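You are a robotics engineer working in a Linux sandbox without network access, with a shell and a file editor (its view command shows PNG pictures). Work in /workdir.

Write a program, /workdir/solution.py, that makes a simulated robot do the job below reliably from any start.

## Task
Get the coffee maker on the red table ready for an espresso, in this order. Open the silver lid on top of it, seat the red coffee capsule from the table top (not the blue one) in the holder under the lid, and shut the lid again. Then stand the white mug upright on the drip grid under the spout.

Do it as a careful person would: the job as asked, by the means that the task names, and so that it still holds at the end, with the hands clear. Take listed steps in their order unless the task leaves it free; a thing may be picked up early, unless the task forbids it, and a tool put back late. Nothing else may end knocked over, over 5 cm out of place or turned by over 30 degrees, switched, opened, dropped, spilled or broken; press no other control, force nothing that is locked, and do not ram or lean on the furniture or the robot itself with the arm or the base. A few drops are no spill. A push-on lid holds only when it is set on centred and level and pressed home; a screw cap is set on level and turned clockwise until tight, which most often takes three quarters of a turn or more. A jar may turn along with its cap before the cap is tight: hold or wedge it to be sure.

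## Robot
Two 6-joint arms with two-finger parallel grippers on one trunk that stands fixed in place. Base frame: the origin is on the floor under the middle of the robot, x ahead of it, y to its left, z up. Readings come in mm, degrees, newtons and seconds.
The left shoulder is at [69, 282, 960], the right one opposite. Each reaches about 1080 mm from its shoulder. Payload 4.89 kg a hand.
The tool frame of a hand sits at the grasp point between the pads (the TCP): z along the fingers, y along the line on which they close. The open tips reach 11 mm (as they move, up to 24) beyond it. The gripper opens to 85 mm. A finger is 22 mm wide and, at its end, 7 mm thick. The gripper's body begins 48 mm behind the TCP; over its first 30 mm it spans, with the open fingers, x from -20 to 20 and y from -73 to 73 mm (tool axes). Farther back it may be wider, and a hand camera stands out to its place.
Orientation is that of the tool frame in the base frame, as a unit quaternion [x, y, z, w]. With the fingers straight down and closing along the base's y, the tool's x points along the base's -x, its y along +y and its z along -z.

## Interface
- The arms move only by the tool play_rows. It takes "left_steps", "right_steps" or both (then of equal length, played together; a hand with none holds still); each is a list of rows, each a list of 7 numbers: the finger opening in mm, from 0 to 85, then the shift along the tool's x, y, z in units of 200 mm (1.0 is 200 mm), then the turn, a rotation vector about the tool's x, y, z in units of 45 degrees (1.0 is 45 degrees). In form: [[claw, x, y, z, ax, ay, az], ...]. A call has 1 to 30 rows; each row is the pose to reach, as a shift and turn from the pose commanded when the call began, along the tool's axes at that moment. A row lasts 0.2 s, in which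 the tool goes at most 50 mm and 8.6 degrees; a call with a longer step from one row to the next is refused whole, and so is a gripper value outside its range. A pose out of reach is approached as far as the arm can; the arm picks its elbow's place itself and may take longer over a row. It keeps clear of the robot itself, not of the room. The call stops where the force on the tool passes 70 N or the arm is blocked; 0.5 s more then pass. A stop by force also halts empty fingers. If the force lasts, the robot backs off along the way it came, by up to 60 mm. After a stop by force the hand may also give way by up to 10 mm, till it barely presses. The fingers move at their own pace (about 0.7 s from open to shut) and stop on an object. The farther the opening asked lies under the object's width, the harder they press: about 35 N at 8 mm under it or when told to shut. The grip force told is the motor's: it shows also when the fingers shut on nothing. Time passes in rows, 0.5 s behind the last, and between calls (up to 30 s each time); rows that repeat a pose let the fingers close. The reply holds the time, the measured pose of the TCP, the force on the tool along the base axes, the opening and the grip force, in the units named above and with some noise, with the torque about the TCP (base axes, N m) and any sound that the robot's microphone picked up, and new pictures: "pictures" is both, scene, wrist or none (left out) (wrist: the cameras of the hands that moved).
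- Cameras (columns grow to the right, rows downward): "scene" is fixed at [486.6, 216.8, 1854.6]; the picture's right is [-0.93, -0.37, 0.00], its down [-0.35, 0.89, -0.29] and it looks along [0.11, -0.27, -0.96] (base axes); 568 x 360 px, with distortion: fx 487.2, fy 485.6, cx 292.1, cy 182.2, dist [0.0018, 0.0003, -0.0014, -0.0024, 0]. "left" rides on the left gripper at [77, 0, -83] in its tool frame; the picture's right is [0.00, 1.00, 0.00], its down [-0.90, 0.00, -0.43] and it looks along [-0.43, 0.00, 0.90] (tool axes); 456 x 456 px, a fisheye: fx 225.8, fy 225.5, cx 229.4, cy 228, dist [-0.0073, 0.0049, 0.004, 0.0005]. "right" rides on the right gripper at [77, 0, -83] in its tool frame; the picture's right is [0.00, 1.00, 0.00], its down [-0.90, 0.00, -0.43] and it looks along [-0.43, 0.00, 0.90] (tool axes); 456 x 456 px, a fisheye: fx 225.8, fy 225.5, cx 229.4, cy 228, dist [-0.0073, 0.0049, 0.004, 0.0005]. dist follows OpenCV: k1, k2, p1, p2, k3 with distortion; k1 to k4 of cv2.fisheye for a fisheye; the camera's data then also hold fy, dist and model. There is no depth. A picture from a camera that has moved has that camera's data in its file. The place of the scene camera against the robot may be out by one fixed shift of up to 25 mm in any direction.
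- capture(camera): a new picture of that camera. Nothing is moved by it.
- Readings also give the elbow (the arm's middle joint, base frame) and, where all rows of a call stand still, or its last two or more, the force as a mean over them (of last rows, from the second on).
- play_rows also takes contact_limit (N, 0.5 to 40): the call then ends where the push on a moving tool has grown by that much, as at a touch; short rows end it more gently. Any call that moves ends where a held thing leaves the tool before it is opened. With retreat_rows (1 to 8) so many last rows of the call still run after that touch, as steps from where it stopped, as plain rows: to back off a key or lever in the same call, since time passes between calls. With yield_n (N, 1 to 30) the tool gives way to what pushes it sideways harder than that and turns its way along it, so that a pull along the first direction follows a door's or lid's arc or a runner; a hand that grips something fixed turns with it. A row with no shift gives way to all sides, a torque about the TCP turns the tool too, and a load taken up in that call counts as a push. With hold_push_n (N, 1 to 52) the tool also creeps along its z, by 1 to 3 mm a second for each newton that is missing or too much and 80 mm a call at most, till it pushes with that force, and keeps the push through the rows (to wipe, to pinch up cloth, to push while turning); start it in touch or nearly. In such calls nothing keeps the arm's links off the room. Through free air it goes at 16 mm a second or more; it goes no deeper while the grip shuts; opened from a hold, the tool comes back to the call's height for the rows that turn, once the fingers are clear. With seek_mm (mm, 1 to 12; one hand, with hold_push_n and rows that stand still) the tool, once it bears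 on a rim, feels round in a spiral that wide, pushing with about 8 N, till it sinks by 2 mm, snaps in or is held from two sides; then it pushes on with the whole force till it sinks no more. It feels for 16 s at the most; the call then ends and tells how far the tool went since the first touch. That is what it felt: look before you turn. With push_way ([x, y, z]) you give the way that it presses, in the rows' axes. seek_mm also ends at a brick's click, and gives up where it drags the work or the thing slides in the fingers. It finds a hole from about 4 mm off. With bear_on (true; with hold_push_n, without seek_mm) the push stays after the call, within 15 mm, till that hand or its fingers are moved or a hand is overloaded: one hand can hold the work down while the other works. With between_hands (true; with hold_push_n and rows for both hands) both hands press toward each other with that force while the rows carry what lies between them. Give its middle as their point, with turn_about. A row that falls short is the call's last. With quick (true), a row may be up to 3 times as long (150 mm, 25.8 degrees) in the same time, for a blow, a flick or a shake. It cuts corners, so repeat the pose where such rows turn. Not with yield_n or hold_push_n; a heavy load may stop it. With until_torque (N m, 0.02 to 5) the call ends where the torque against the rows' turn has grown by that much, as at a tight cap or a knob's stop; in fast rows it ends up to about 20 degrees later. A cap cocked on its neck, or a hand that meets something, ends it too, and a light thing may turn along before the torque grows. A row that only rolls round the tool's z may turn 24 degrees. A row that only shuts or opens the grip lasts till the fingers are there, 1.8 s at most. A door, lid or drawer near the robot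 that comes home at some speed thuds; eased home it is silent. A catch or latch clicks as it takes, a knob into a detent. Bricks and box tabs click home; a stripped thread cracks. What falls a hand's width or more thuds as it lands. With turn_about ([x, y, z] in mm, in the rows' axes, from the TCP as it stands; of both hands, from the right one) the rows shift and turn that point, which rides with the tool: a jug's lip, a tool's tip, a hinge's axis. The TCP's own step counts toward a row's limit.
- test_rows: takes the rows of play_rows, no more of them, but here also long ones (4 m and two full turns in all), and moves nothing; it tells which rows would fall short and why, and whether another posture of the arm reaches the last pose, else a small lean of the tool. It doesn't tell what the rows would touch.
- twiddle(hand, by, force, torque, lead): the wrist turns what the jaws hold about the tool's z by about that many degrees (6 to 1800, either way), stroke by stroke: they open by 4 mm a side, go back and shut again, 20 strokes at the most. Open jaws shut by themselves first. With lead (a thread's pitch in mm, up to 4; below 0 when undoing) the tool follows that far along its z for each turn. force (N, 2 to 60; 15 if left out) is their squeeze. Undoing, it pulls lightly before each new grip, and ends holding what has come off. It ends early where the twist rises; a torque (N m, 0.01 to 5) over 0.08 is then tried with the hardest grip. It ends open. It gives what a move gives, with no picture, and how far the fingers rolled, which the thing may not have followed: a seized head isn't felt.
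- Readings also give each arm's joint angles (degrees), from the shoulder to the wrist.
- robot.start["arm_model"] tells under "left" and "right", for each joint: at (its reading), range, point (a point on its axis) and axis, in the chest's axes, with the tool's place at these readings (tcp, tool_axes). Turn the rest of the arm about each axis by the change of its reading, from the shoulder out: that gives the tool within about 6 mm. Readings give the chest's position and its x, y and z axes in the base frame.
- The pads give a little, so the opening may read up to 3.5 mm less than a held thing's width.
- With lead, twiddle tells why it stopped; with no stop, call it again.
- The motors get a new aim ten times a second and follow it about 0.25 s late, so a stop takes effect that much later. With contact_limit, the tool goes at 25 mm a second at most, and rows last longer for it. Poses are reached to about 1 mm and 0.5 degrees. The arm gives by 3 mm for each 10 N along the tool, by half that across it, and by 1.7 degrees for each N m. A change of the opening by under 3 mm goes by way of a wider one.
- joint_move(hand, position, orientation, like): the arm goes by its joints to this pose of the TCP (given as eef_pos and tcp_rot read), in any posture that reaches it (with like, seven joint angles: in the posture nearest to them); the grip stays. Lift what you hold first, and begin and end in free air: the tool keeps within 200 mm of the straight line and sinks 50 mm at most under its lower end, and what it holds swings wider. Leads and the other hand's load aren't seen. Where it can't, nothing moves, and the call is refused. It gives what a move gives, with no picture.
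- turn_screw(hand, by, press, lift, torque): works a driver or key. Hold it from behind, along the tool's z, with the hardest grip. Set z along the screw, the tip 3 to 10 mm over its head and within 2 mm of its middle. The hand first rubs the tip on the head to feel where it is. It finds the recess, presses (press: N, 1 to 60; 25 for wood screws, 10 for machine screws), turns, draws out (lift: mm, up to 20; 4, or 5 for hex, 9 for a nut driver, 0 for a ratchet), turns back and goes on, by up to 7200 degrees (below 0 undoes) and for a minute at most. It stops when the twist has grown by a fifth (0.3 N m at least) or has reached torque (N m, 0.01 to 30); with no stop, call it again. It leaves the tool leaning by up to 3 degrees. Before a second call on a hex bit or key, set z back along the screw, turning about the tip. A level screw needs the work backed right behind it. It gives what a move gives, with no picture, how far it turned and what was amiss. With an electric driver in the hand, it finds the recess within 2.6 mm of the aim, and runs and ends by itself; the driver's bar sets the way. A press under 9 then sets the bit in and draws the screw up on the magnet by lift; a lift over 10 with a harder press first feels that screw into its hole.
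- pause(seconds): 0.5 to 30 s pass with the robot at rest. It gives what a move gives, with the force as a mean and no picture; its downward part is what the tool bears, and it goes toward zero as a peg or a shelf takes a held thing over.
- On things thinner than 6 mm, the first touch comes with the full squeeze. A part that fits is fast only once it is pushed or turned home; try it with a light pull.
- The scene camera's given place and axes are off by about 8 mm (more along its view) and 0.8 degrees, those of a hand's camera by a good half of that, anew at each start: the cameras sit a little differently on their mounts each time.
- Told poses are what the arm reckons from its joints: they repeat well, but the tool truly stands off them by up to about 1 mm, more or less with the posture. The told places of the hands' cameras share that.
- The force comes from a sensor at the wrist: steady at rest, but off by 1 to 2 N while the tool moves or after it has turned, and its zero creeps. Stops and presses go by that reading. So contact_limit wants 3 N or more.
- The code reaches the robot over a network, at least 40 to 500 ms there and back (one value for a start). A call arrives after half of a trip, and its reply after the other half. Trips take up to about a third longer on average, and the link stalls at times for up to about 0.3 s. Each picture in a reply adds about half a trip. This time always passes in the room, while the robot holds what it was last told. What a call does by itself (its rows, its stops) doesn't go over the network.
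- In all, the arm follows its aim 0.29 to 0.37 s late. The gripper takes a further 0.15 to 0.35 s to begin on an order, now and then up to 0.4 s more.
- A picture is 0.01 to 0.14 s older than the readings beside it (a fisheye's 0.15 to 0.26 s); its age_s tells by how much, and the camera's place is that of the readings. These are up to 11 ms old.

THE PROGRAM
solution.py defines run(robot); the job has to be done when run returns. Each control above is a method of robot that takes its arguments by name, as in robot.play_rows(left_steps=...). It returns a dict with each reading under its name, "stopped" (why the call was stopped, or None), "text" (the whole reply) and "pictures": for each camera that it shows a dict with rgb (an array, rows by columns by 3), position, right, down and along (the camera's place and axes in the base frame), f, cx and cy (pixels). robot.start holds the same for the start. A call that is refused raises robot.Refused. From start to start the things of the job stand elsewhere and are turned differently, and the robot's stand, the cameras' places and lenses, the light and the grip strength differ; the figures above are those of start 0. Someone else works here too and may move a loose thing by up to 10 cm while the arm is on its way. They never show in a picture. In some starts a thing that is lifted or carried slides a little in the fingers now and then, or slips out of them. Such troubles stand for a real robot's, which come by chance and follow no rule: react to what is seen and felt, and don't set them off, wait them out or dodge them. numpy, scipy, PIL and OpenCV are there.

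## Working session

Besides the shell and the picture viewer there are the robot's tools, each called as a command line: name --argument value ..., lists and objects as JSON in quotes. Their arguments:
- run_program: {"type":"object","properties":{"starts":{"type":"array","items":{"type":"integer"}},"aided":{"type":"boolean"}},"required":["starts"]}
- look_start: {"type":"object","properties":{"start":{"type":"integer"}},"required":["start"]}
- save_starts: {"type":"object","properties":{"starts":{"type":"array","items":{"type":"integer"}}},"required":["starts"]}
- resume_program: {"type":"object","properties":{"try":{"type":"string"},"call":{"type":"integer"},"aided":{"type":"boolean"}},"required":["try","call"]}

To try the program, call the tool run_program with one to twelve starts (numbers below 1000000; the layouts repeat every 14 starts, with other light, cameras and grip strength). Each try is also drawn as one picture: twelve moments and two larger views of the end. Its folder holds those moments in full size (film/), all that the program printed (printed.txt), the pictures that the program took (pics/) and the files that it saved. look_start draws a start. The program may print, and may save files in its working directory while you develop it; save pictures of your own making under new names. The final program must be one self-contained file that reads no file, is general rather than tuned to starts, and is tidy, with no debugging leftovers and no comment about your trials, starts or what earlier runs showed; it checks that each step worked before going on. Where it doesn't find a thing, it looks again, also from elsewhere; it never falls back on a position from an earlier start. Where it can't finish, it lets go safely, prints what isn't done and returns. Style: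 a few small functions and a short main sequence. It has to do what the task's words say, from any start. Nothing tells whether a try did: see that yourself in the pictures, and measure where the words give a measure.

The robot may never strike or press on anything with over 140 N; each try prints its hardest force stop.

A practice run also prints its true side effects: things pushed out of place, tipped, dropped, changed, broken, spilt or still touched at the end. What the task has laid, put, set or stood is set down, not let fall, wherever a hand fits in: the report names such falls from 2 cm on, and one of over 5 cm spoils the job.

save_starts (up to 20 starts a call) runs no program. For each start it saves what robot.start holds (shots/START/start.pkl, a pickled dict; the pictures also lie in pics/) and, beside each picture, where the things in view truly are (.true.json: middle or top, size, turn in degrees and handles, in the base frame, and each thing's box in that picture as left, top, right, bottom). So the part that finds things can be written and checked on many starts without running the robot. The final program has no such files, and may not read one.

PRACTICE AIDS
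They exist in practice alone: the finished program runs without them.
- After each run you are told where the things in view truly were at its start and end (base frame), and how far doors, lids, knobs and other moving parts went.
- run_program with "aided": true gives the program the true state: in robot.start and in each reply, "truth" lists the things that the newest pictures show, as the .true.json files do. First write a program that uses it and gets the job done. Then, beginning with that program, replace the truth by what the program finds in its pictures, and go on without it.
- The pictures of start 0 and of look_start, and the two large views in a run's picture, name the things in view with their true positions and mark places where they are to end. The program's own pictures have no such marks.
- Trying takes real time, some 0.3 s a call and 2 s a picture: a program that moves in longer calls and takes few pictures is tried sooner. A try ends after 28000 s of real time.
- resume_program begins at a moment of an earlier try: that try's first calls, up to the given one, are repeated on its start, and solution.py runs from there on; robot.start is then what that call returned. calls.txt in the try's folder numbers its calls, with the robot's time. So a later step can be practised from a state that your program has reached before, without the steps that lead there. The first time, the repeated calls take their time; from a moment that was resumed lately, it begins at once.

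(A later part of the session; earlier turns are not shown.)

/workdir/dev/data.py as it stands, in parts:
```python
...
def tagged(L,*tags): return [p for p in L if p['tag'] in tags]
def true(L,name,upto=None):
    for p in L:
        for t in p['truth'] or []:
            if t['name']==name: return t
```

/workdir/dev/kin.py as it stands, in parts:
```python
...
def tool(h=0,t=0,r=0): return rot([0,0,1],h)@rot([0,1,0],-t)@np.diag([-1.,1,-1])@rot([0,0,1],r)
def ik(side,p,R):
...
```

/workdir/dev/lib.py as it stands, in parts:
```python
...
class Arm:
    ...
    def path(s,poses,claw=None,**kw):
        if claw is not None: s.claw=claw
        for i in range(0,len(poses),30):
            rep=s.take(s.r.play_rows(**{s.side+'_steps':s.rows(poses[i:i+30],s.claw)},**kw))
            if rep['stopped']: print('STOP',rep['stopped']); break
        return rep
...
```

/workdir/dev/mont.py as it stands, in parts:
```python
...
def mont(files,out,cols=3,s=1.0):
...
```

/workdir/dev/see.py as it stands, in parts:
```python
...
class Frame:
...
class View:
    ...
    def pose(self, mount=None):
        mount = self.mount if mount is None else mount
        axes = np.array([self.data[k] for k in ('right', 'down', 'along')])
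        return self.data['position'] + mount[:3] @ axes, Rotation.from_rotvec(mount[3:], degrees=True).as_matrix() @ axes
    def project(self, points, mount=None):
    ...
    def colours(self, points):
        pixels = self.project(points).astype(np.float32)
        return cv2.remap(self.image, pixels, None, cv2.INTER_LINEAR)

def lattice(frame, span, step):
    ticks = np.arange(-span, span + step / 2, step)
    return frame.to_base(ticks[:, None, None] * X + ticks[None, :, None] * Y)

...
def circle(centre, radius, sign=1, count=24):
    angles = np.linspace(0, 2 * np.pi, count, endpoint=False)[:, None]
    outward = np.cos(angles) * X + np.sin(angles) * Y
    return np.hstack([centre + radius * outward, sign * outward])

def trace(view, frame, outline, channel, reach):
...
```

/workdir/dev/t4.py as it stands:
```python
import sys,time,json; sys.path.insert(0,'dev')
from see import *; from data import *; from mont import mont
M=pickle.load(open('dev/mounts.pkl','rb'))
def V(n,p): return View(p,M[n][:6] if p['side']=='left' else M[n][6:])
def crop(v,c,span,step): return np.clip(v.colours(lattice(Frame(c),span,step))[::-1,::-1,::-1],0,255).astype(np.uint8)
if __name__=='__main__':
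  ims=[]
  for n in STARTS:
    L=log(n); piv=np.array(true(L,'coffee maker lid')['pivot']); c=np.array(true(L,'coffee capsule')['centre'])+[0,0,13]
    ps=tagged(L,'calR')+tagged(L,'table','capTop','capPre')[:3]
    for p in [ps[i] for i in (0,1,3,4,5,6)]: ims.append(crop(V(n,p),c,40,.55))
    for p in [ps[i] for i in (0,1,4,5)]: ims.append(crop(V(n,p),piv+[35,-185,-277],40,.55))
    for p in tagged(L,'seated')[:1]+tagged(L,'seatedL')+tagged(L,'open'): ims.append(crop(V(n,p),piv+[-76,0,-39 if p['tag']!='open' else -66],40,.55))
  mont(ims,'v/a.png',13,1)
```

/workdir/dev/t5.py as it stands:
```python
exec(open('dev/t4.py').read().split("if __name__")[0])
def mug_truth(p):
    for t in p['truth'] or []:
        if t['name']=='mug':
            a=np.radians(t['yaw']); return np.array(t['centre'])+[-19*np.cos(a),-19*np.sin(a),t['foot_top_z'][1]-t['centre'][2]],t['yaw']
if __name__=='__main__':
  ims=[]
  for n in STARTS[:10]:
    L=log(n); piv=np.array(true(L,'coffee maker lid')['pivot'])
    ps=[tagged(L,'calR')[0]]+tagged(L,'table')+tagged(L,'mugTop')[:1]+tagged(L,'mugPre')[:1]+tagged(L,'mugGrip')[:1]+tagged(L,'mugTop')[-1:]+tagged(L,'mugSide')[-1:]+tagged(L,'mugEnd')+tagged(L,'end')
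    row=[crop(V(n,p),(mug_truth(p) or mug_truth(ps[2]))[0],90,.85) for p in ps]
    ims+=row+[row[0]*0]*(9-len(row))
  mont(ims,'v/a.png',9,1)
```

View /workdir/v/a.png

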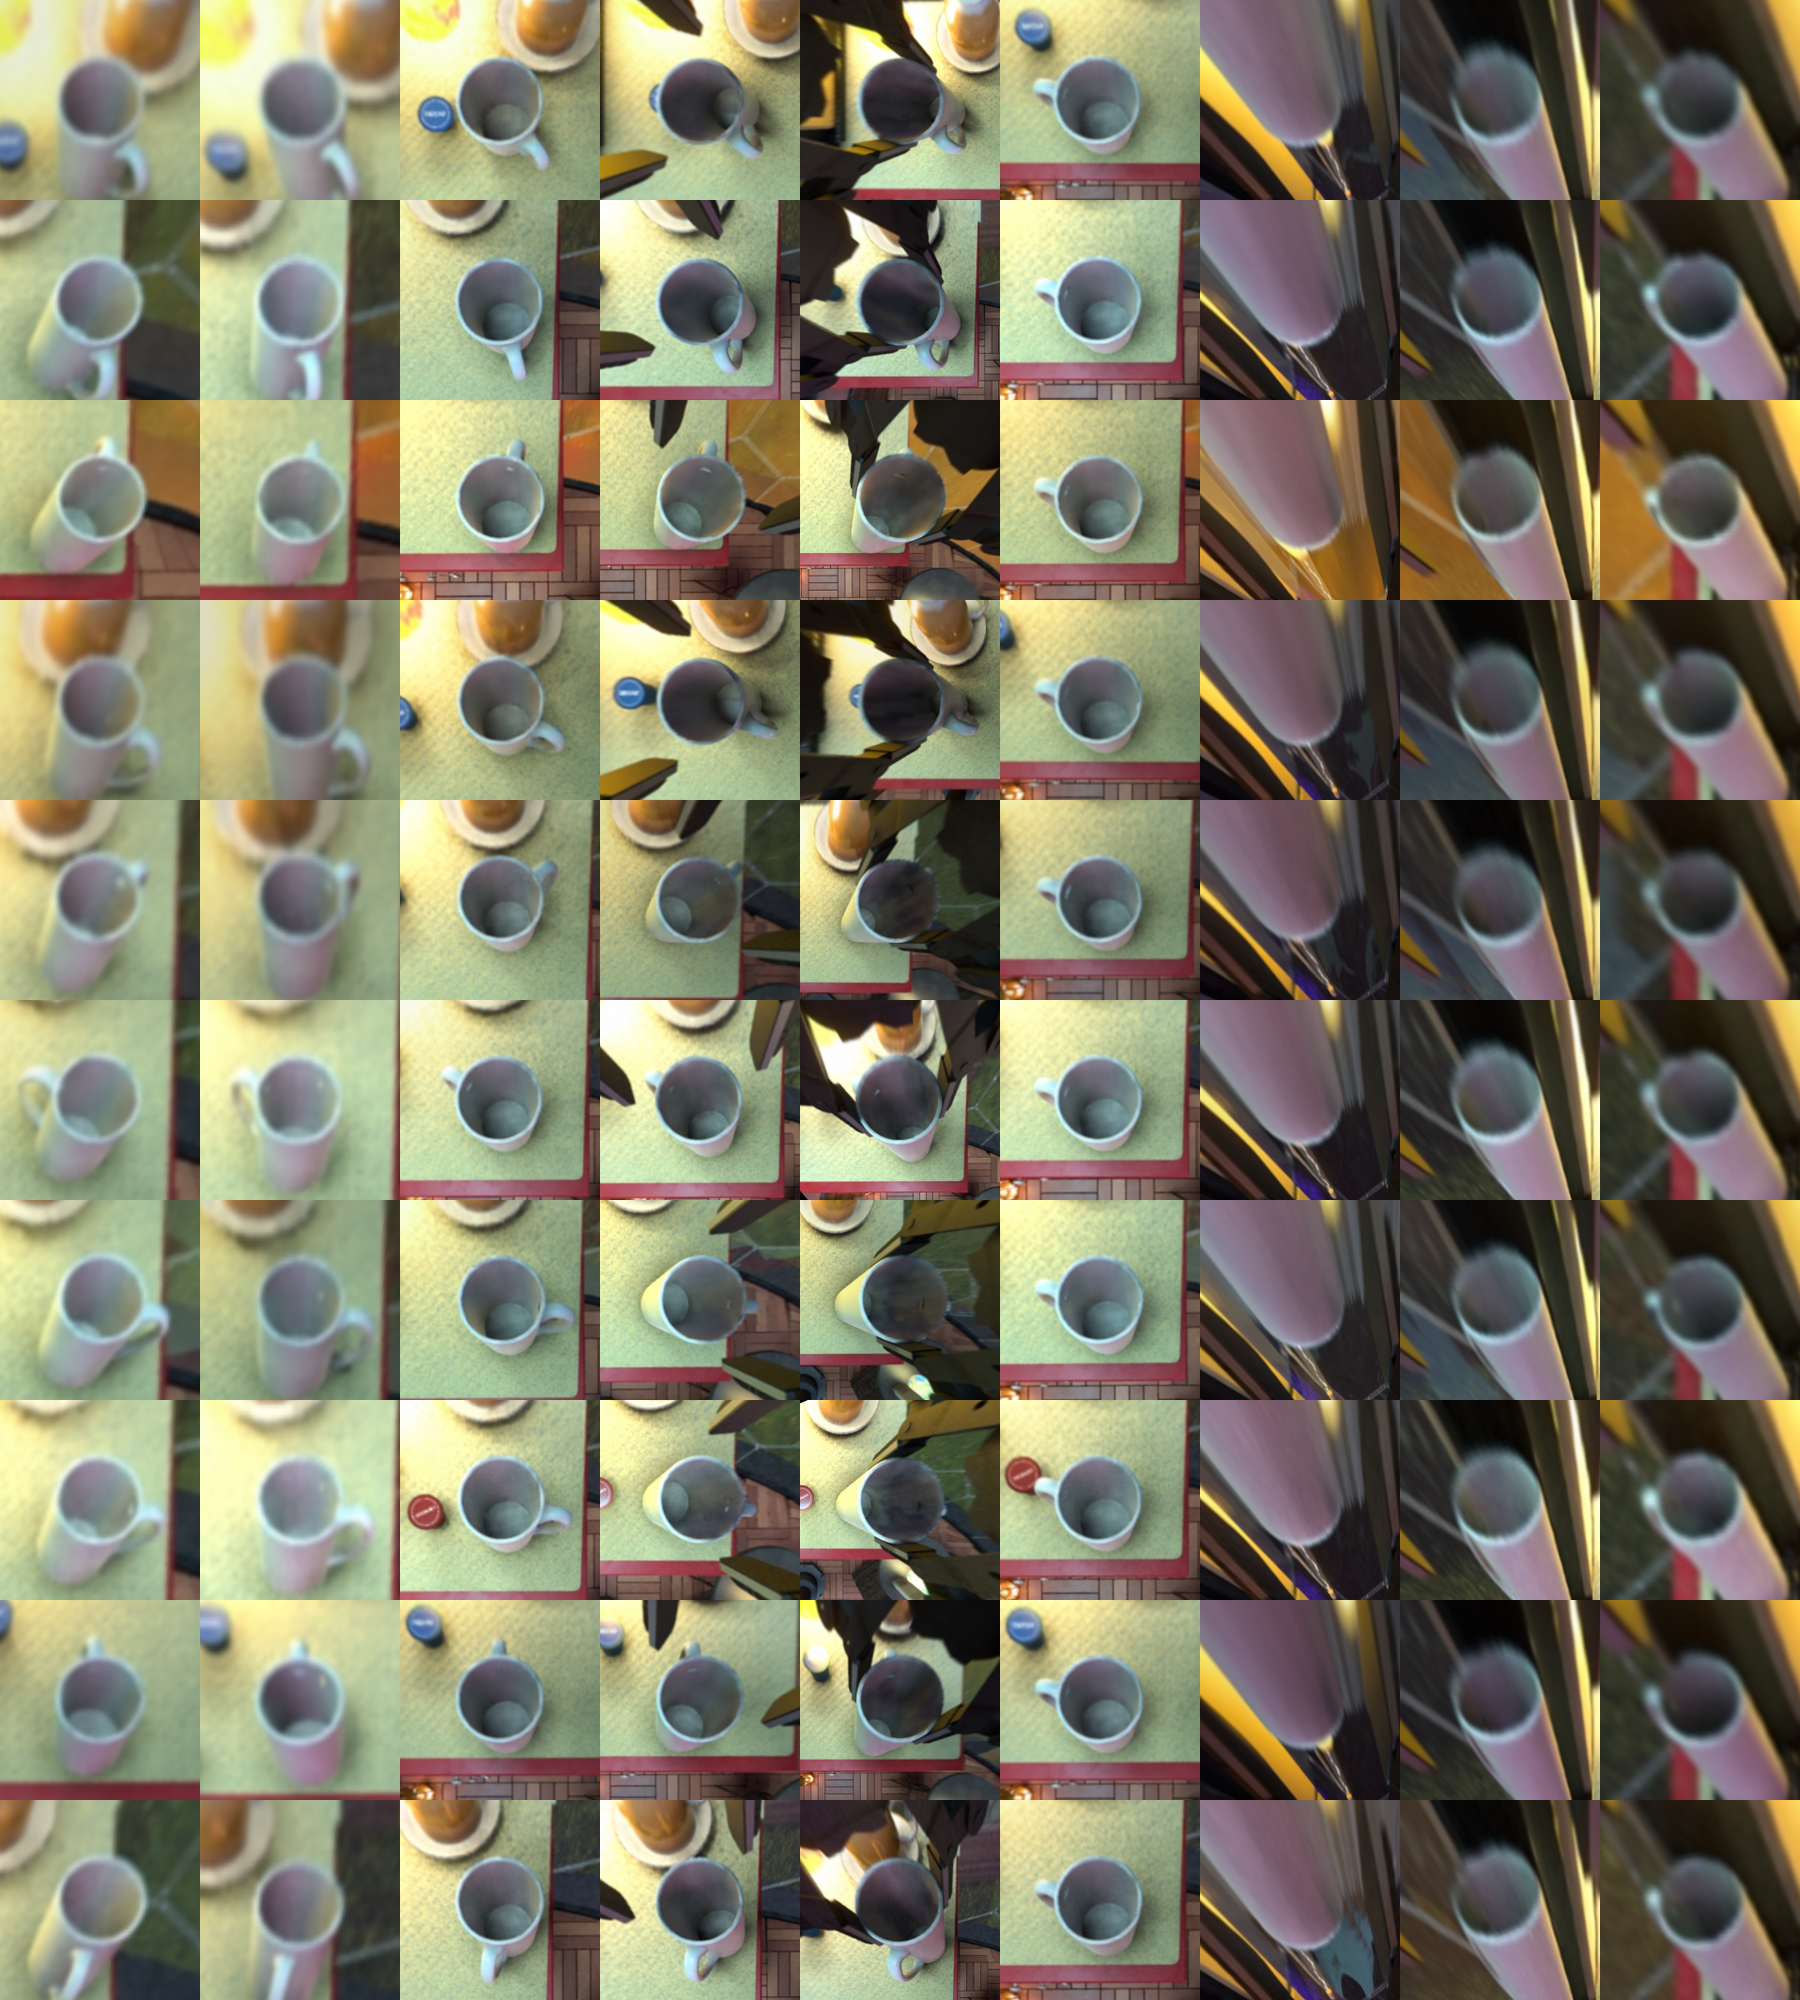

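```bash
cd /workdir; cat > dev/t6.py <<'E'
exec(open('dev/t5.py').read().split("if __name__=='__main__':\n  ims")[0])
np.set_printoptions(precision=2, suppress=True, linewidth=190)
def ringmap(rgb,radius,channel,step):
    light=np.log(rgb@np.float32(channel)+30)
    gx,gy=np.gradient(light,step); n=np.hypot(gx,gy)+0.01
    o=lattice(Frame([0,0,0]),step*np.ceil(radius/step+3),step); r=np.linalg.norm(o,axis=2)+1e-6
    w=np.exp(-.5*((r-radius)/1.3)**2); w/=w.sum()
    s=cv2.filter2D(gx/n,-1,w*o[...,0]/r)+cv2.filter2D(gy/n,-1,w*o[...,1]/r)
    d=(r<radius-2)*1.; tint=cv2.filter2D(rgb,-1,d/d.sum())
    return s,tint/(tint.sum(2,keepdims=True)+1),tint.sum(2)/3
for name,rad,ch,z in [('red',23,[0,.6,.4],-277),('blue',23,[.6,.4,0],-277),('mug',33.5,[0,0,1],-208)]:
  print(name)
  for n in STARTS:
    L=log(n); piv=np.array(true(L,'coffee maker lid')['pivot'])
    c={'red':np.array(true(L,'coffee capsule')['centre']),'blue':piv+[35,-185,0],'mug':mug_truth(tagged(L,'table')[0])[0]}[name]
    out=[]
    for p in [tagged(L,'calR')[0]]+tagged(L,'table')+tagged(L,'capTop' if name!='mug' else 'mugTop')[:1]:
        P=lattice(Frame(piv+[30,-250,z]),260,2); s,t,b=ringmap(V(n,p).colours(P),rad,ch,2)
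        d=np.linalg.norm(P[...,:2]-c[:2],axis=2)
        i=np.unravel_index(np.where(d<8,s,-1).argmax(),s.shape)
        if name=='red': gate=t[...,0]-t[...,1]>.1
        if name=='blue': gate=t[...,2]-t[...,0]>.03
        if name=='mug': gate=(abs(t[...,2]-t[...,0])<.08)&(abs(t[...,1]-t[...,0])<.08)
        j=np.unravel_index(np.where((d>12)&gate,s,-1).argmax(),s.shape)
        out.append('%.2f e%.0f %s %3d / %.2f (%4d %4d)'%(s[i],d[i],t[i],b[i],s[j],*(P[j]-piv)[:2]))
    print('%2d'%n,' | '.join(out))
E
python3 dev/t6.py
```

```text
red
 0 0.87 e0 [0.47 0.27 0.25]  78 / 0.57 (-190 -166) | 0.86 e3 [0.5  0.28 0.22]  82 / 0.55 (-100 -486) | 0.78 e0 [0.5  0.26 0.24]  82 / 0.44 ( 174 -250)
 1 0.82 e1 [0.5  0.26 0.24]  90 / 0.58 (-188 -166) | 0.79 e4 [0.5  0.27 0.23]  96 / 0.57 ( -48 -178) | 0.76 e1 [0.5  0.25 0.24]  82 / 0.46 ( 124 -332)
 2 0.86 e1 [0.47 0.27 0.25]  92 / 0.56 (-190 -168) | 0.84 e4 [0.48 0.27 0.24]  90 / 0.63 (-118 -204) | 0.78 e1 [0.5  0.26 0.24]  86 / 0.53 ( -46  -56)
 3 0.86 e1 [0.51 0.27 0.22]  75 / 0.63 (-190 -164) | 0.81 e4 [0.52 0.27 0.2 ]  66 / 0.59 ( -54 -146) | 0.76 e1 [0.53 0.25 0.21]  72 / 0.56 ( 122 -320)
 4 0.87 e2 [0.47 0.28 0.25]  89 / 0.64 (-186 -164) | 0.86 e2 [0.49 0.28 0.23]  75 / 0.57 ( 142 -352) | 0.86 e0 [0.5  0.26 0.24]  67 / 0.52 ( 120 -330)
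 5 0.86 e0 [0.5  0.27 0.23]  86 / 0.58 (-188 -220) | 0.84 e4 [0.5  0.28 0.22]  92 / 0.54 (-194 -186) | 0.81 e0 [0.52 0.25 0.22]  79 / 0.49 ( 124 -330)
 7 0.87 e3 [0.46 0.27 0.26]  88 / 0.65 (-190 -170) | 0.84 e6 [0.46 0.27 0.26]  76 / 0.63 (-102 -202) | 0.71 e1 [0.47 0.26 0.26]  76 / 0.52 ( 122 -336)
 8 0.87 e0 [0.46 0.27 0.27] 100 / 0.62 (-190 -166) | 0.86 e3 [0.47 0.27 0.26] 106 / 0.59 ( 144 -354) | 0.80 e0 [0.48 0.26 0.26]  95 / 0.48 ( 262  -62)
 9 0.88 e2 [0.46 0.27 0.26]  80 / 0.56 (-190 -168) | 0.85 e4 [0.47 0.28 0.25]  85 / 0.63 (-118 -150) | 0.81 e0 [0.49 0.26 0.25]  65 / 0.47 (-116 -152)
10 0.87 e4 [0.48 0.27 0.24]  84 / 0.63 (-102 -138) | 0.85 e7 [0.49 0.27 0.23]  78 / 0.73 (-104 -136) | 0.78 e1 [0.52 0.25 0.23]  64 / 0.48 (-104 -136)
11 0.84 e1 [0.47 0.27 0.25]  76 / 0.58 (-188 -158) | 0.83 e5 [0.47 0.28 0.24]  75 / 0.61 ( -58 -180) | 0.80 e2 [0.48 0.26 0.25]  74 / 0.49 ( -56 -182)
13 0.87 e2 [0.48 0.27 0.25]  82 / 0.57 ( 128 -324) | 0.84 e3 [0.5  0.27 0.23]  74 / 0.62 (-108 -134) | 0.82 e0 [0.5  0.25 0.24]  68 / 0.56 ( 142 -344)
blue
 0 0.78 e5 [0.27 0.33 0.39] 123 / 0.44 (  24 -190) | 0.71 e6 [0.3  0.33 0.37] 138 / 0.57 (  24 -190) | 0.27 e7 [0.35 0.35 0.3 ] 182 / 0.41 (-114  -52)
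 1 0.78 e5 [0.27 0.33 0.41] 138 / 0.54 (  18 -414) | 0.71 e7 [0.29 0.33 0.38] 157 / 0.56 (  24 -190) | 0.53 e7 [0.31 0.33 0.35] 144 / 0.51 (  24 -190)
 2 0.79 e5 [0.28 0.33 0.39] 140 / 0.57 (  24 -190) | 0.66 e7 [0.3  0.33 0.36] 148 / 0.61 (  24 -190) | 0.19 e7 [0.36 0.35 0.29] 208 / 0.42 (-120  -56)
 3 0.80 e5 [0.28 0.33 0.39] 119 / 0.46 (  24 -190) | 0.70 e6 [0.3  0.33 0.36] 118 / 0.56 (  24 -190) | 0.53 e7 [0.33 0.33 0.33] 141 / 0.40 (-112  -52)
 4 0.80 e1 [0.28 0.33 0.39] 140 / 0.41 ( -78  -36) | 0.72 e3 [0.3  0.33 0.37] 132 / 0.50 (  24 -192) | 0.19 e7 [0.36 0.35 0.29] 173 / 0.46 (-116  -54)
 5 0.79 e3 [0.27 0.33 0.4 ] 140 / 0.46 ( -16 -486) | 0.72 e5 [0.29 0.33 0.38] 156 / 0.57 (  24 -190) | 0.46 e7 [0.33 0.34 0.33] 159 / 0.40 ( -66  -42)
 7 0.78 e5 [0.27 0.33 0.4 ] 143 / 0.55 (   4 -382) | 0.65 e8 [0.28 0.33 0.39] 129 / 0.65 (  24 -190) | 0.20 e7 [0.35 0.35 0.29] 184 / 0.41 (-118  -56)
 8 0.83 e3 [0.24 0.33 0.44] 146 / 0.46 ( -64 -480) | 0.70 e7 [0.29 0.33 0.37] 169 / 0.56 (  24 -190) | 0.20 e8 [0.34 0.34 0.31] 209 / 0.42 (-118  -58)
 9 0.80 e5 [0.27 0.32 0.4 ] 129 / 0.59 ( -48 -282) | 0.72 e8 [0.3  0.33 0.37] 150 / 0.66 ( -56 -262) | 0.15 e7 [0.36 0.35 0.29] 178 / 0.44 (-118  -52)
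10 0.78 e7 [0.28 0.32 0.39] 136 / 0.60 (  24 -190) | 0.57 e7 [0.3  0.33 0.38] 146 / 0.70 (  22 -186) | 0.21 e7 [0.36 0.35 0.29] 171 / 0.45 (-118  -52)
11 0.78 e3 [0.26 0.33 0.41] 122 / 0.56 (  14 -186) | 0.74 e7 [0.28 0.33 0.39] 126 / 0.61 (  24 -190) | 0.55 e7 [0.31 0.34 0.35] 141 / 0.55 (  24 -190)
13 0.78 e7 [0.27 0.32 0.4 ] 127 / 0.58 (  24 -190) | 0.72 e7 [0.29 0.33 0.38] 132 / 0.60 (  24 -190) | 0.20 e7 [0.35 0.34 0.3 ] 173 / 0.45 (-118  -50)
mug
 0 0.80 e2 [0.34 0.32 0.34] 105 / 0.49 ( -38 -454) | 0.81 e2 [0.32 0.32 0.35] 114 / 0.53 ( -90  -86) | 0.69 e3 [0.33 0.34 0.33]  90 / 0.43 ( 172 -470)
 1 0.81 e3 [0.32 0.34 0.34] 119 / 0.45 ( -56   -6) | 0.80 e1 [0.31 0.33 0.35] 132 / 0.51 ( -90  -90) | 0.66 e3 [0.3  0.34 0.36]  90 / 0.39 ( -54 -414)
 2 0.77 e2 [0.32 0.35 0.33] 121 / 0.34 (-106  -56) | 0.76 e2 [0.32 0.34 0.33] 122 / 0.38 ( -20 -208) | 0.60 e1 [0.32 0.34 0.34] 104 / 0.41 ( -94 -164)
 3 0.81 e1 [0.34 0.33 0.32] 102 / 0.47 ( -38 -454) | 0.76 e1 [0.33 0.32 0.34]  92 / 0.49 ( -98  -88) | 0.65 e3 [0.33 0.34 0.33]  85 / 0.31 (  -6 -234)
 4 0.80 e3 [0.33 0.33 0.33] 115 / 0.45 ( -34 -454) | 0.79 e4 [0.33 0.32 0.35] 102 / 0.54 ( -94  -90) | 0.71 e2 [0.32 0.34 0.34]  91 / 0.35 ( -30 -364)
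 5 0.77 e4 [0.32 0.34 0.34] 124 / 0.47 ( -92  -72) | 0.78 e4 [0.32 0.33 0.35] 130 / 0.48 ( -96  -82) | 0.57 e3 [0.3  0.34 0.35]  94 / 0.40 ( -36 -464)
 7 0.80 e3 [0.32 0.34 0.34] 123 / 0.49 ( -88  -72) | 0.78 e0 [0.3  0.34 0.36] 110 / 0.52 (-100  -94) | 0.61 e3 [0.3  0.34 0.35]  94 / 0.38 (-126 -494)
 8 0.76 e3 [0.32 0.34 0.34] 136 / 0.50 ( -34 -454) | 0.76 e2 [0.31 0.33 0.35] 144 / 0.55 ( -94  -90) | 0.67 e7 [0.31 0.34 0.35] 103 / 0.40 ( -38 -364)
 9 0.79 e2 [0.3  0.33 0.36] 104 / 0.47 ( -88  -70) | 0.83 e0 [0.32 0.32 0.36] 103 / 0.52 ( -94  -90) | 0.70 e0 [0.3  0.33 0.36]  80 / 0.41 ( -90 -124)
10 0.80 e1 [0.34 0.33 0.33] 121 / 0.44 (  66 -464) | 0.78 e4 [0.34 0.32 0.34] 112 / 0.49 ( -98  -90) | 0.60 e4 [0.31 0.33 0.35]  89 / 0.35 ( -28 -422)
11 0.79 e4 [0.31 0.34 0.35] 102 / 0.48 ( -78  -64) | 0.79 e2 [0.3  0.33 0.36] 102 / 0.54 ( -96  -90) | 0.75 e1 [0.29 0.34 0.37]  75 / 0.37 (  52 -474)
13 0.79 e2 [0.33 0.33 0.34] 111 / 0.49 ( -36 -454) | 0.81 e2 [0.32 0.32 0.35] 101 / 0.48 ( -94  -88) | 0.65 e2 [0.32 0.33 0.35]  89 / 0.40 ( -50 -314)
```

```bash
cd /workdir; cat > dev/t7.py <<'E'
exec(open('dev/t5.py').read().split("if __name__=='__main__':\n  ims")[0])
np.set_printoptions(precision=1, suppress=True, linewidth=190)
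def fit_ring(v,c,radius,ch,far):
    x=np.r_[c[:2],radius]; f=Frame([0,0,0])
    for reach in (5,2.5):
        o=circle([*x[:2],c[2]],x[2],1,48); to=v.pose()[0]-c; to[2]=0; to/=np.linalg.norm(to)
        o=o[o[:,3:]@to<far]
        px,ac,ok=trace(v,f,o,ch,reach)
        def res(x): return np.r_[((v.project([*x[:2],c[2]]+x[2]*o[:,3:])-px)*ac).sum(1)[ok],(x[2]-radius)*.5]
        r=least_squares(res,x,loss='cauchy',f_scale=.6); x=r.x
    return x,(abs(r.fun[:-1])<.8).sum()/len(o)
HANDLE=np.array([(45,-8),(50,-6),(55,-7),(60,-9),(65,-13),(70,-20)],float)
def handle(v,c):
    ang=np.radians(np.arange(-180,180,3)); out=np.cos(ang)[:,None]*X+np.sin(ang)[:,None]*Y; side=np.cross(Z,out)
    rim=np.median(v.colours((c+37*out)[None]),axis=1)[0]
    P=c+HANDLE[:,:1,None]*out+HANDLE[:,1:,None]*Z
    def feat(rgb): l=np.log(rgb+30); return np.concatenate([3*(l-l.mean(-1,keepdims=True)),l.mean(-1,keepdims=True)*.7],-1)
    d=[np.linalg.norm(feat(v.colours(P+k*side))-feat(rim),axis=-1) for k in (-11,-2.5,2.5,11)]
    eye=v.pose()[0]; Q=P+(eye-P)*((c[2]-P[...,2])/(eye[2]-P[...,2]))[...,None]
    vis=np.linalg.norm(Q-c,axis=-1)>41
    s=(np.clip(np.minimum(d[0],d[3])-(d[1]+d[2])/2,-.3,.3)*vis).sum(0)/(vis.sum(0)+1)
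    return np.degrees(ang),s
wrap=lambda a:(a+180)%360-180
print('capsule')
for n in STARTS:
    L=log(n); out=[]
    for p in tagged(L,'capTop')[:1]+tagged(L,'capPre')[:1]+tagged(L,'seated')[:1]+tagged(L,'seatedL'):
        t=[t for t in p['truth'] if t['name']=='coffee capsule']
        if not t: continue
        c=np.array(t[0]['centre'])+[0,0,13]
        x,q=fit_ring(V(n,p),c+[2,-2,0],23,[0,.4,.6] if 'cap' in p['tag'] else [-1,.5,.5],.35); out.append('%s %s %.2f'%(p['tag'],x-[*c[:2],0],q))
    print(n,' | '.join(out))
print('mug')
for n in STARTS:
    L=log(n); out=[]
    for p in tagged(L,'table')+tagged(L,'mugTop')[:1]+tagged(L,'mugPre')[:1]+tagged(L,'mugTop')[-1:]+tagged(L,'mugEnd'):
        c,yaw=mug_truth(p); v=V(n,p)
        x,q=fit_ring(v,c+[2,-2,0],34.5,[0,0,1],2); a,s=handle(v,np.r_[x[:2],c[2]]); i=s.argmax()
        out.append('%s %.2f h%4d %.2f/%.2f'%(x-[*c[:2],34],q,wrap(a[i]-yaw),s[i],s[abs(wrap(a-a[i]))>20].max()))
    print('%2d'%n,' | '.join(out))
E
python3 dev/t7.py
```

```text
capsule
0 capTop [ 0.5  1.3 22.8] 1.00 | capPre [ 1.1  1.8 22.6] 0.93 | seated [-0.6  1.1 24.5] 0.83 | seatedL [-0.9  0.1 24.9] 0.90
1 capTop [ 0.6  1.  23.1] 1.00 | capPre [ 1.1  2.4 21.9] 0.76 | seated [ 0.9  1.8 24.2] 1.00 | seatedL [-0.4  0.7 24.7] 0.93
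2 capTop [ 0.8 -0.  23.2] 1.00 | capPre [ 2.1  0.  23.4] 1.00 | seated [ 3.7  1.  25.1] 0.45 | seatedL [-2.   0.6 26. ] 0.72
3 capTop [ 0.5  0.5 22.9] 1.00 | capPre [ 1.6  2.1 22. ] 1.00 | seated [ 0.5  1.1 24.1] 0.90 | seatedL [-1.7  0.5 24.9] 0.90
4 capTop [ 0.9  0.3 22.5] 1.00 | capPre [ 0.6  0.4 22.5] 1.00 | seated [ 0.1  0.7 24.2] 0.97 | seatedL [-0.6  0.7 24.3] 0.93
5 capTop [ 1.   0.2 22.9] 1.00 | capPre [ 1.1  0.1 22.9] 0.90 | seated [ 1.9  0.7 24.4] 0.90 | seatedL [-1.1  0.5 24.7] 0.79
7 capTop [ 0.6 -0.4 23.1] 1.00 | capPre [ 1.1 -0.7 23.3] 0.97 | seated [ 0.8  0.4 24.8] 0.90 | seatedL [-0.7 -0.2 25.2] 0.86
8 capTop [ 0.8  0.3 22.9] 1.00 | capPre [ 1.3  0.5 23. ] 1.00 | seatedL [ 2. -2. 23.] 0.00
9 capTop [ 0.8 -0.2 22.9] 1.00 | capPre [ 2.2  0.1 23.1] 1.00 | seated [ 1.7  1.5 24.3] 1.00 | seatedL [-1.2  0.9 25. ] 0.90
10 capTop [ 0.2 -0.3 23.1] 1.00 | capPre [ 1.5  0.1 23.3] 0.97 | seated [ 1.4  0.5 24.6] 0.97 | seatedL [-0.   0.5 24.3] 0.97
11 capTop [ 1.3 -0.8 22.8] 1.00 | capPre [ 1.7  0.2 22.4] 0.66 | seated [ 0.2  0.3 24. ] 0.93 | seatedL [-0.4 -0.4 24.7] 0.90
13 capTop [ 0.2  0.5 23. ] 1.00 | capPre [ 0.3  0.7 22.9] 1.00 | seated [ 1.3  0.6 24. ] 1.00 | seatedL [-0.7  0.1 24.6] 0.97
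mug
 0 [ 0.3 -0.6  0. ] 1.00 h 131 0.18/0.10 | [-0.9  0.4  1.8] 1.00 h  -4 0.12/0.04 | [-1.4 -0.2  2. ] 0.71 h  -1 0.14/0.09 | [0.1 2.9 1.7] 0.98 h   2 0.25/0.03 | [3.3 3.  1.8] 0.52 h   2 0.02/0.01
 1 [-1.3  1.1  0.7] 0.90 h -10 0.06/0.05 | [-1.2  1.   1.8] 0.98 h  -1 0.26/0.04 | [-2.   0.4  1.8] 0.88 h   2 0.25/0.04 | [0.  2.  1.7] 1.00 h   2 0.23/0.03 | [3.9 2.5 2.7] 0.48 h   3 0.09/0.00
 2 [0.8 0.1 1.2] 0.96 h  -1 0.23/0.06 | [ 1.6 -0.1  2.2] 0.98 h  -1 0.25/0.06 | [ 1.9 -1.1  2.3] 1.00 h  -1 0.25/0.12 | [0.8 1.5 2.2] 1.00 h   2 0.25/0.03 | [6.5 3.1 3.1] 0.50 h   2 0.09/0.01
 3 [ 0.2 -1.8  0.5] 0.75 h 161 0.13/0.11 | [-0.8 -0.6  1.9] 1.00 h 140 0.24/0.22 | [-1.6 -1.3  2.1] 0.77 h   2 0.21/0.11 | [0.2 1.6 1.8] 0.94 h   2 0.23/0.02 | [5.6 2.7 2.7] 0.48 h   5 0.04/0.00
 4 [ 3.3 -0.1  0.4] 0.92 h  38 0.08/0.05 | [ 1.2 -0.4  1.2] 0.98 h  -1 0.16/0.04 | [0.2 1.5 1.3] 0.98 h   2 0.22/0.08 | [1.  0.9 1.3] 0.98 h   2 0.21/0.01 | [0.8 1.7 0.5] 0.54 h -87 0.00/0.00
 5 [1.  2.2 0.7] 1.00 h   3 0.19/0.02 | [0.6 1.5 1.9] 0.98 h   0 0.24/0.02 | [-0.1  1.5  1.9] 0.92 h   0 0.22/0.03 | [0.8 1.6 1.8] 1.00 h   2 0.24/0.02 | [5.1 2.5 2.7] 0.48 h   3 0.06/0.00
 7 [-0.8 -0.4  0.7] 0.96 h-108 0.04/0.04 | [-0.1 -1.3  2.2] 1.00 h   0 0.22/0.02 | [ 0.  -2.6  2.4] 0.88 h   0 0.25/0.14 | [0.5 0.9 2.1] 1.00 h   5 0.25/0.03 | [3.  3.4 1.3] 0.56 h   1 0.11/0.01
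 8 [0.4 0.1 0.7] 0.88 h -50 0.04/0.03 | [ 0.6 -1.   1.8] 0.98 h  -3 0.22/0.02 | [ 0.6 -0.9  1.8] 0.81 h   0 0.23/0.09 | [0.5 1.8 1.7] 1.00 h   2 0.25/0.02 | [1.  3.4 1. ] 0.60 h   0 0.10/0.04
 9 [0.1 0.3 0.3] 1.00 h   0 0.23/0.01 | [1.2 0.4 1.8] 1.00 h   0 0.22/0.03 | [ 1.  -0.2  1.8] 1.00 h  -3 0.19/0.02 | [0.7 0.5 1.8] 1.00 h   4 0.23/0.03 | [5.5 3.1 1.6] 0.65 h   2 0.10/0.00
10 [-4.5  1.7  0.2] 0.77 h 163 0.06/0.04 | [-0.7  0.3  2.1] 0.98 h   4 0.15/0.02 | [-1.3  0.8  2.1] 0.85 h   1 0.23/0.07 | [-0.2  1.7  2.2] 1.00 h   2 0.25/0.03 | [3.9 4.3 1.3] 0.46 h -85 0.00/0.00
11 [ 0.8  0.3 -0. ] 0.79 h   3 0.05/0.04 | [ 0.6 -1.2  1.3] 0.98 h   0 0.19/0.03 | [-0.4  0.8  1.2] 1.00 h   3 0.19/0.05 | [0.7 0.4 1.2] 0.98 h   2 0.19/0.02 | [2.7 2.1 1.9] 0.42 h  98 0.03/0.00
13 [-0.8  1.7  0.6] 0.98 h   3 0.18/0.07 | [0.2 1.9 2. ] 1.00 h   0 0.25/0.02 | [-0.1  1.3  2. ] 0.96 h   0 0.23/0.03 | [-0.1  1.7  2. ] 0.98 h   6 0.24/0.04 | [3.4 2.7 1.6] 0.65 h  98 0.04/0.03
```

```bash
cd /workdir; cat > dev/t8.py <<'E'
exec(open('dev/t7.py').read().split("print('capsule')")[0])
ims=[]
for n in STARTS:
    L=log(n); piv=np.array(true(L,'coffee maker lid')['pivot']); p=tagged(L,'open')[0]; v=V(n,p)
    c=piv+[-76,0,-66]
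    x,q=fit_ring(v,c+[0,0,0],24,[.4,.3,.3],0.1); print(n,x-[*c[:2],0],q)
    im=crop(v,c,60,.4); ims.append((255*(im/255.)**.6).astype(np.uint8))
L=log(0); print([t for p in L for t in p['truth'] if 'holder' in t['name']][:1])
for n in (0,2,3,8,10,13):
    L=log(n); piv=np.array(true(L,'coffee maker lid')['pivot']); v=V(n,tagged(L,'table')[0])
    ims.append(crop(v,piv+[120,-240,-220],210,1.4))
    for nm,c in [('lamp',[190,-165,-220]),('cup',[176,-351,-255]),('mat',[90,-165,-303]),('side',[100,-66,-150])]:
        print(nm,v.colours(lattice(Frame(piv+c),16,4)).mean((0,1)),end=' ')
    print()
mont(ims,'v/a.png',6,1)
E
python3 dev/t8.py
```

```text
0 [ 0.6 -0.1 25. ] 0.88
1 [ 0.4  0.1 25.6] 0.8
2 [-0.1 -0.6 25.4] 0.68
3 [ 0.8 -0.5 24.4] 0.8076923076923077
4 [ 0.8 -0.4 24.8] 0.84
5 [ 0.4 -0.4 24.5] 0.8
7 [ 0.7 -0.9 24.7] 0.8
8 [ 0.4 -0.4 24.9] 0.84
9 [ 0.4 -0.5 25. ] 0.84
10 [ 1.2 -0.6 24.6] 0.8076923076923077
11 [ 1.7 -1.3 24.8] 0.92
13 [ 1.1 -0.5 24.8] 0.8
[{'name': 'capsule holder', 'top': [719.0, 135.0, 958.0], 'size': [52.0, 52.0], 'yaw': -90.0}]
lamp [247.5 251.1 140.3] cup [152.4 150.5 147.2] mat [232.5 233.3 170.2] side [77.  54.7 61. ] 
lamp [254.6 254.2 139.7] cup [171.2 165.9 153.6] mat [248.2 247.1 174.2] side [83.  56.9 55.3] 
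lamp [224.3 219.  113.7] cup [130.8 126.9 121.3] mat [209.7 202.4 142.6] side [67.6 46.3 48.7] 
lamp [253.5 253.3 196.6] cup [188.  183.4 176.2] mat [249.2 249.9 218.3] side [73.9 53.9 56.7] 
lamp [250.8 248.1 150.7] cup [156.6 157.8 158.6] mat [243.4 240.2 184.8] side [75.8 52.4 60.3] 
lamp [236.4 236.3 135.8] cup [148.1 146.3 146.7] mat [226.1 223.2 163.1] side [73.1 50.6 58. ] 
```

View /workdir/v/a.png

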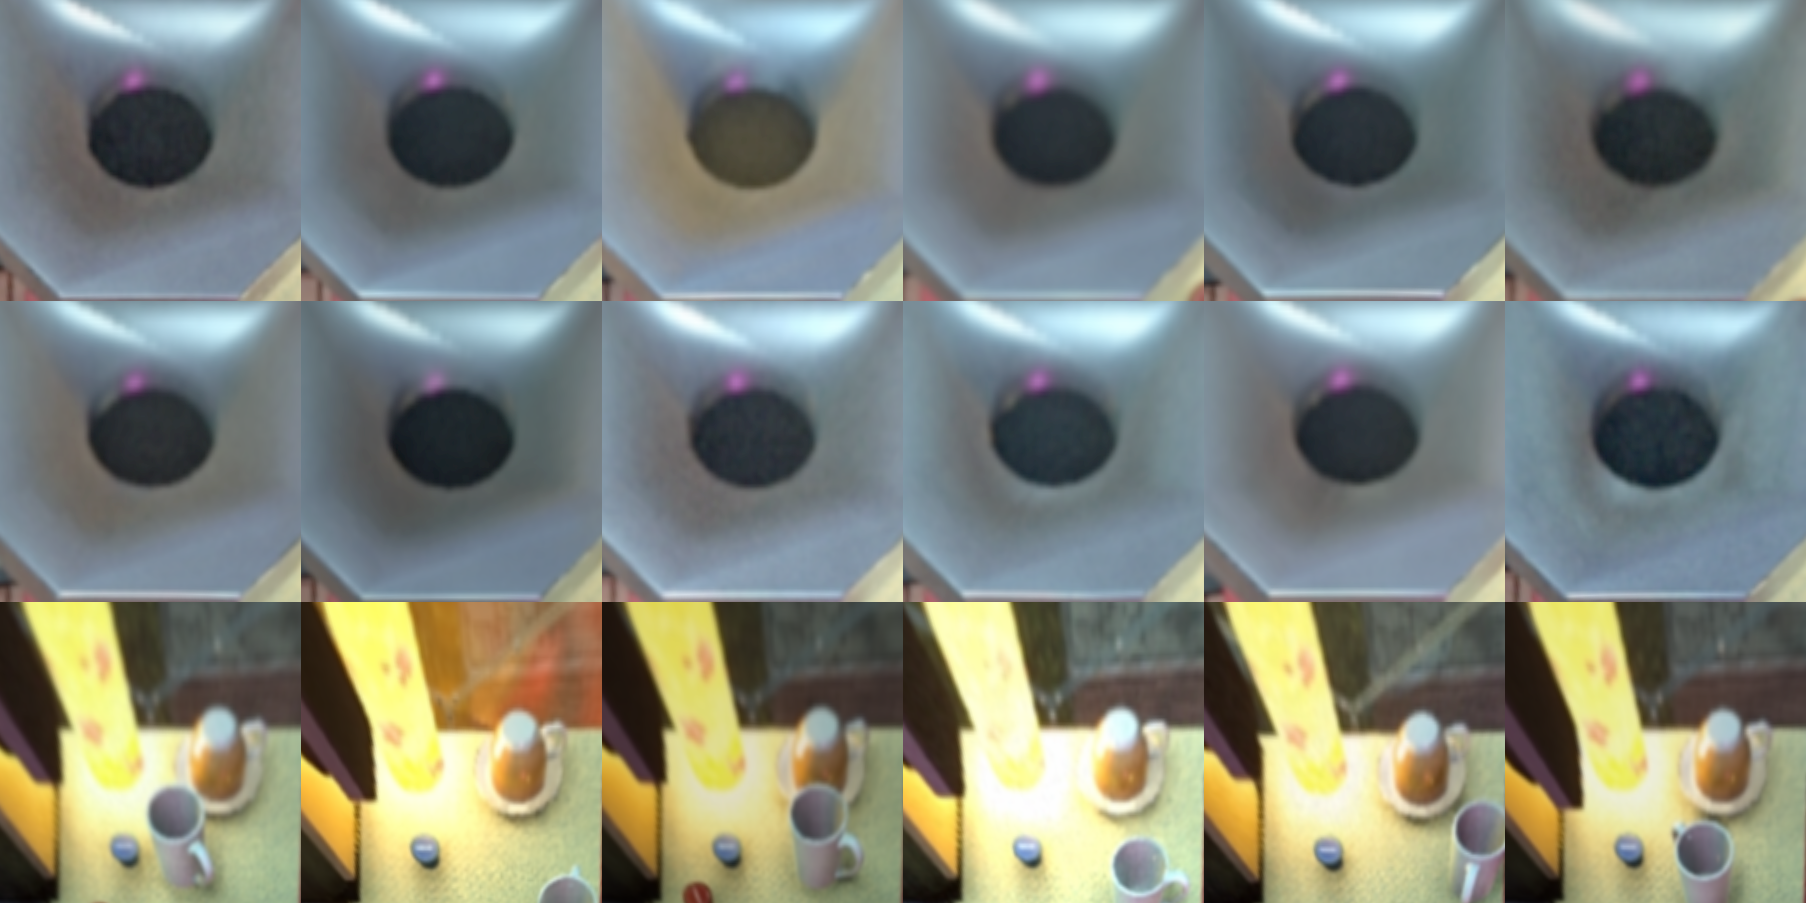

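```bash
cd /workdir; python3 - <<'E'
import sys,json,pickle; sys.path.insert(0,'dev')
from kin import *
np.set_printoptions(precision=0,suppress=True,linewidth=200)
for n in range(20):
    s=pickle.load(open(f'shots/{n}/start.pkl','rb')); T=json.load(open(f'shots/{n}/pics/000_scene.true.json'))['things']
    piv=np.array([t for t in T if 'lid' in t['name']][0]['pivot']); g=lambda k:[t for t in T if t['name']==k]
    c=g('coffee capsule'); m=g('mug')
    print(n,piv,'cap',(c[0]['centre']-piv)[:2] if c else None,'mug',(m[0]['centre']-piv)[:2] if m else None,m[0]['yaw'] if m else None,'L',np.array(s['left_eef_pos']),'R',np.array(s['right_eef_pos']),np.array(s['left_tcp_rot']),np.array(s['right_tcp_rot']),np.array(s['chest position']))
for piv in ([895,235,1024],[895,185,1024],[845,235,1024]):
  for h in (0,10,20,30):
    print(piv,h,[round(ik('right',np.array(piv)+[-78,0,-5],tool(h,t))[0]) for t in (25,30,35,40,45)])
E
cat > solution.py <<'E'
def run(robot):
    for rows in ([[85,-1,0,1,0,0,0]],[[85,-1,0,1,0,0,0],[85,-4,0,1,0,0,0]],[[85,0,0,0,0,0,2],[85,0,0,0,0,0,3.9]],[[85,0,0,0,0,0,-2],[85,0,0,0,0,0,-3.9]],[[85,0,0,0,0,0,5.5]],[[85,.4,2,0,0,0,0]]):
        r=robot.test_rows(right_steps=rows); print({k:v for k,v in r.items()})
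E
```

```text
0 [ 795.  135. 1024.] cap [ -78. -146.] mug [   8. -287.] -140.0 L [ 465.  313. 1264.] R [ 373. -107. 1239.] [0. 1. 0. 0.] [0. 1. 0. 0.] [  0.  -0. 960.]
1 [ 895.  135. 1024.] cap [ -40. -169.] mug [ -45. -410.] -164.0 L [ 500.  254. 1240.] R [ 451. -147. 1240.] [0. 1. 0. 0.] [0. 1. 0. 0.] [  0.  -0. 960.]
2 [ 845.  185. 1024.] cap [-110. -195.] mug [ -83. -404.] -14.0 L [ 403.  250. 1270.] R [ 366. -127. 1324.] [0. 1. 0. 0.] [0. 1. 0. 0.] [ -0.   0. 960.]
3 [ 795.  135. 1024.] cap [ -45. -138.] mug [  12. -346.] -119.0 L [ 471.  304. 1268.] R [ 365. -130. 1282.] [0. 1. 0. 0.] [-0.  1.  0.  0.] [  0.   0. 960.]
4 [ 845.  185. 1024.] cap [ -92. -144.] mug [   4. -369.] -50.0 L [ 415.  230. 1270.] R [ 379.  -82. 1300.] [0. 1. 0. 0.] [0. 1. 0. 0.] [ -0.  -0. 960.]
5 [ 795.  135. 1024.] cap [ -62. -128.] mug [ -48. -343.] 57.0 L [ 434.  190. 1239.] R [ 436. -188. 1263.] [0. 1. 0. 0.] [0. 1. 0. 0.] [ -0.  -0. 960.]
6 [ 895.  235. 1024.] cap [ -43. -174.] mug [ -42. -327.] -129.0 L [ 330.  204. 1328.] R [ 374. -102. 1239.] [0. 1. 0. 0.] [0. 1. 0. 0.] [  0.   0. 960.]
7 [ 845.  185. 1024.] cap [ -93. -193.] mug [ -40. -391.] -96.0 L [ 400.  256. 1290.] R [ 382.  -69. 1239.] [0. 1. 0. 0.] [0. 1. 0. 0.] [  0.   0. 960.]
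8 [ 895.  135. 1024.] cap [-102. -216.] mug [ -51. -379.] -94.0 L [ 352.  164. 1333.] R [ 448. -153. 1240.] [0. 1. 0. 0.] [0. 1. 0. 0.] [  0.  -0. 960.]
9 [ 845.  185. 1024.] cap [-110. -140.] mug [ -75. -289.] 3.0 L [ 497.  259. 1239.] R [ 371. -113. 1303.] [0. 1. 0. 0.] [0. 1. 0. 0.] [ -0.   0. 960.]
10 [ 845.  135. 1024.] cap [ -94. -129.] mug [ -15. -413.] 167.0 L [ 431.  199. 1265.] R [ 449. -152. 1240.] [0. 1. 0. 0.] [0. 1. 0. 0.] [ -0.  -0. 960.]
11 [ 795.  135. 1024.] cap [ -49. -172.] mug [ -23. -410.] -63.0 L [ 486.  279. 1240.] R [ 364. -135. 1312.] [0. 1. 0. 0.] [0. 1. 0. 0.] [ -0.  -0. 960.]
12 [ 845.  135. 1024.] cap [ -53. -198.] mug [   1. -383.] -49.0 L [ 328.  206. 1350.] R [ 372. -108. 1239.] [0. 1. 0. 0.] [0. 1. 0. 0.] [ -0.   0. 960.]
13 [ 795.  135. 1024.] cap [ -98. -126.] mug [ -12. -298.] 39.0 L [ 339.  188. 1307.] R [ 379.  -84. 1275.] [0. 1. 0. 0.] [ 0.  1.  0. -0.] [  0.   0. 960.]
14 [ 795.  135. 1024.] cap [ -78. -146.] mug [   8. -287.] -140.0 L [ 336.  194. 1326.] R [ 363. -139. 1273.] [0. 1. 0. 0.] [0. 1. 0. 0.] [ -0.  -0. 960.]
15 [ 895.  135. 1024.] cap [ -40. -169.] mug [ -45. -410.] -164.0 L [ 427.  207. 1239.] R [ 362. -140. 1272.] [0. 1. 0. 0.] [0. 1. 0. 0.] [ -0.   0. 960.]
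16 [ 845.  185. 1024.] cap [-110. -195.] mug [ -83. -404.] -14.0 L [ 500.  254. 1239.] R [ 375.  -99. 1240.] [0. 1. 0. 0.] [0. 1. 0. 0.] [  0.  -0. 960.]
17 [ 795.  135. 1024.] cap [ -45. -138.] mug [  12. -346.] -119.0 L [ 417.  225. 1288.] R [ 358. -149. 1302.] [ 0.  1. -0.  0.] [0. 1. 0. 0.] [  0.  -0. 960.]
18 [ 845.  185. 1024.] cap [ -92. -144.] mug [   4. -369.] -50.0 L [ 489.  274. 1239.] R [ 378.  -88. 1239.] [0. 1. 0. 0.] [0. 1. 0. 0.] [ -0.  -0. 960.]
19 [ 795.  135. 1024.] cap [ -62. -128.] mug [ -48. -343.] 57.0 L [ 429.  203. 1262.] R [ 374. -104. 1266.] [0. 1. 0. 0.] [0. 1. 0. 0.] [ -0.  -0. 960.]
[895, 235, 1024] 0 [858, 844, 830, 818, 808]
[895, 235, 1024] 10 [848, 831, 816, 803, 791]
[895, 235, 1024] 20 [840, 822, 806, 791, 778]
[895, 235, 1024] 30 [835, 816, 799, 783, 769]
[895, 185, 1024] 0 [825, 810, 796, 783, 772]
[895, 185, 1024] 10 [815, 798, 782, 768, 756]
[895, 185, 1024] 20 [807, 789, 772, 757, 744]
[895, 185, 1024] 30 [803, 784, 766, 750, 736]
[845, 235, 1024] 0 [825, 810, 797, 785, 775]
[845, 235, 1024] 10 [814, 797, 782, 769, 757]
[845, 235, 1024] 20 [805, 787, 771, 756, 743]
[845, 235, 1024] 30 [799, 781, 763, 747, 734]
```

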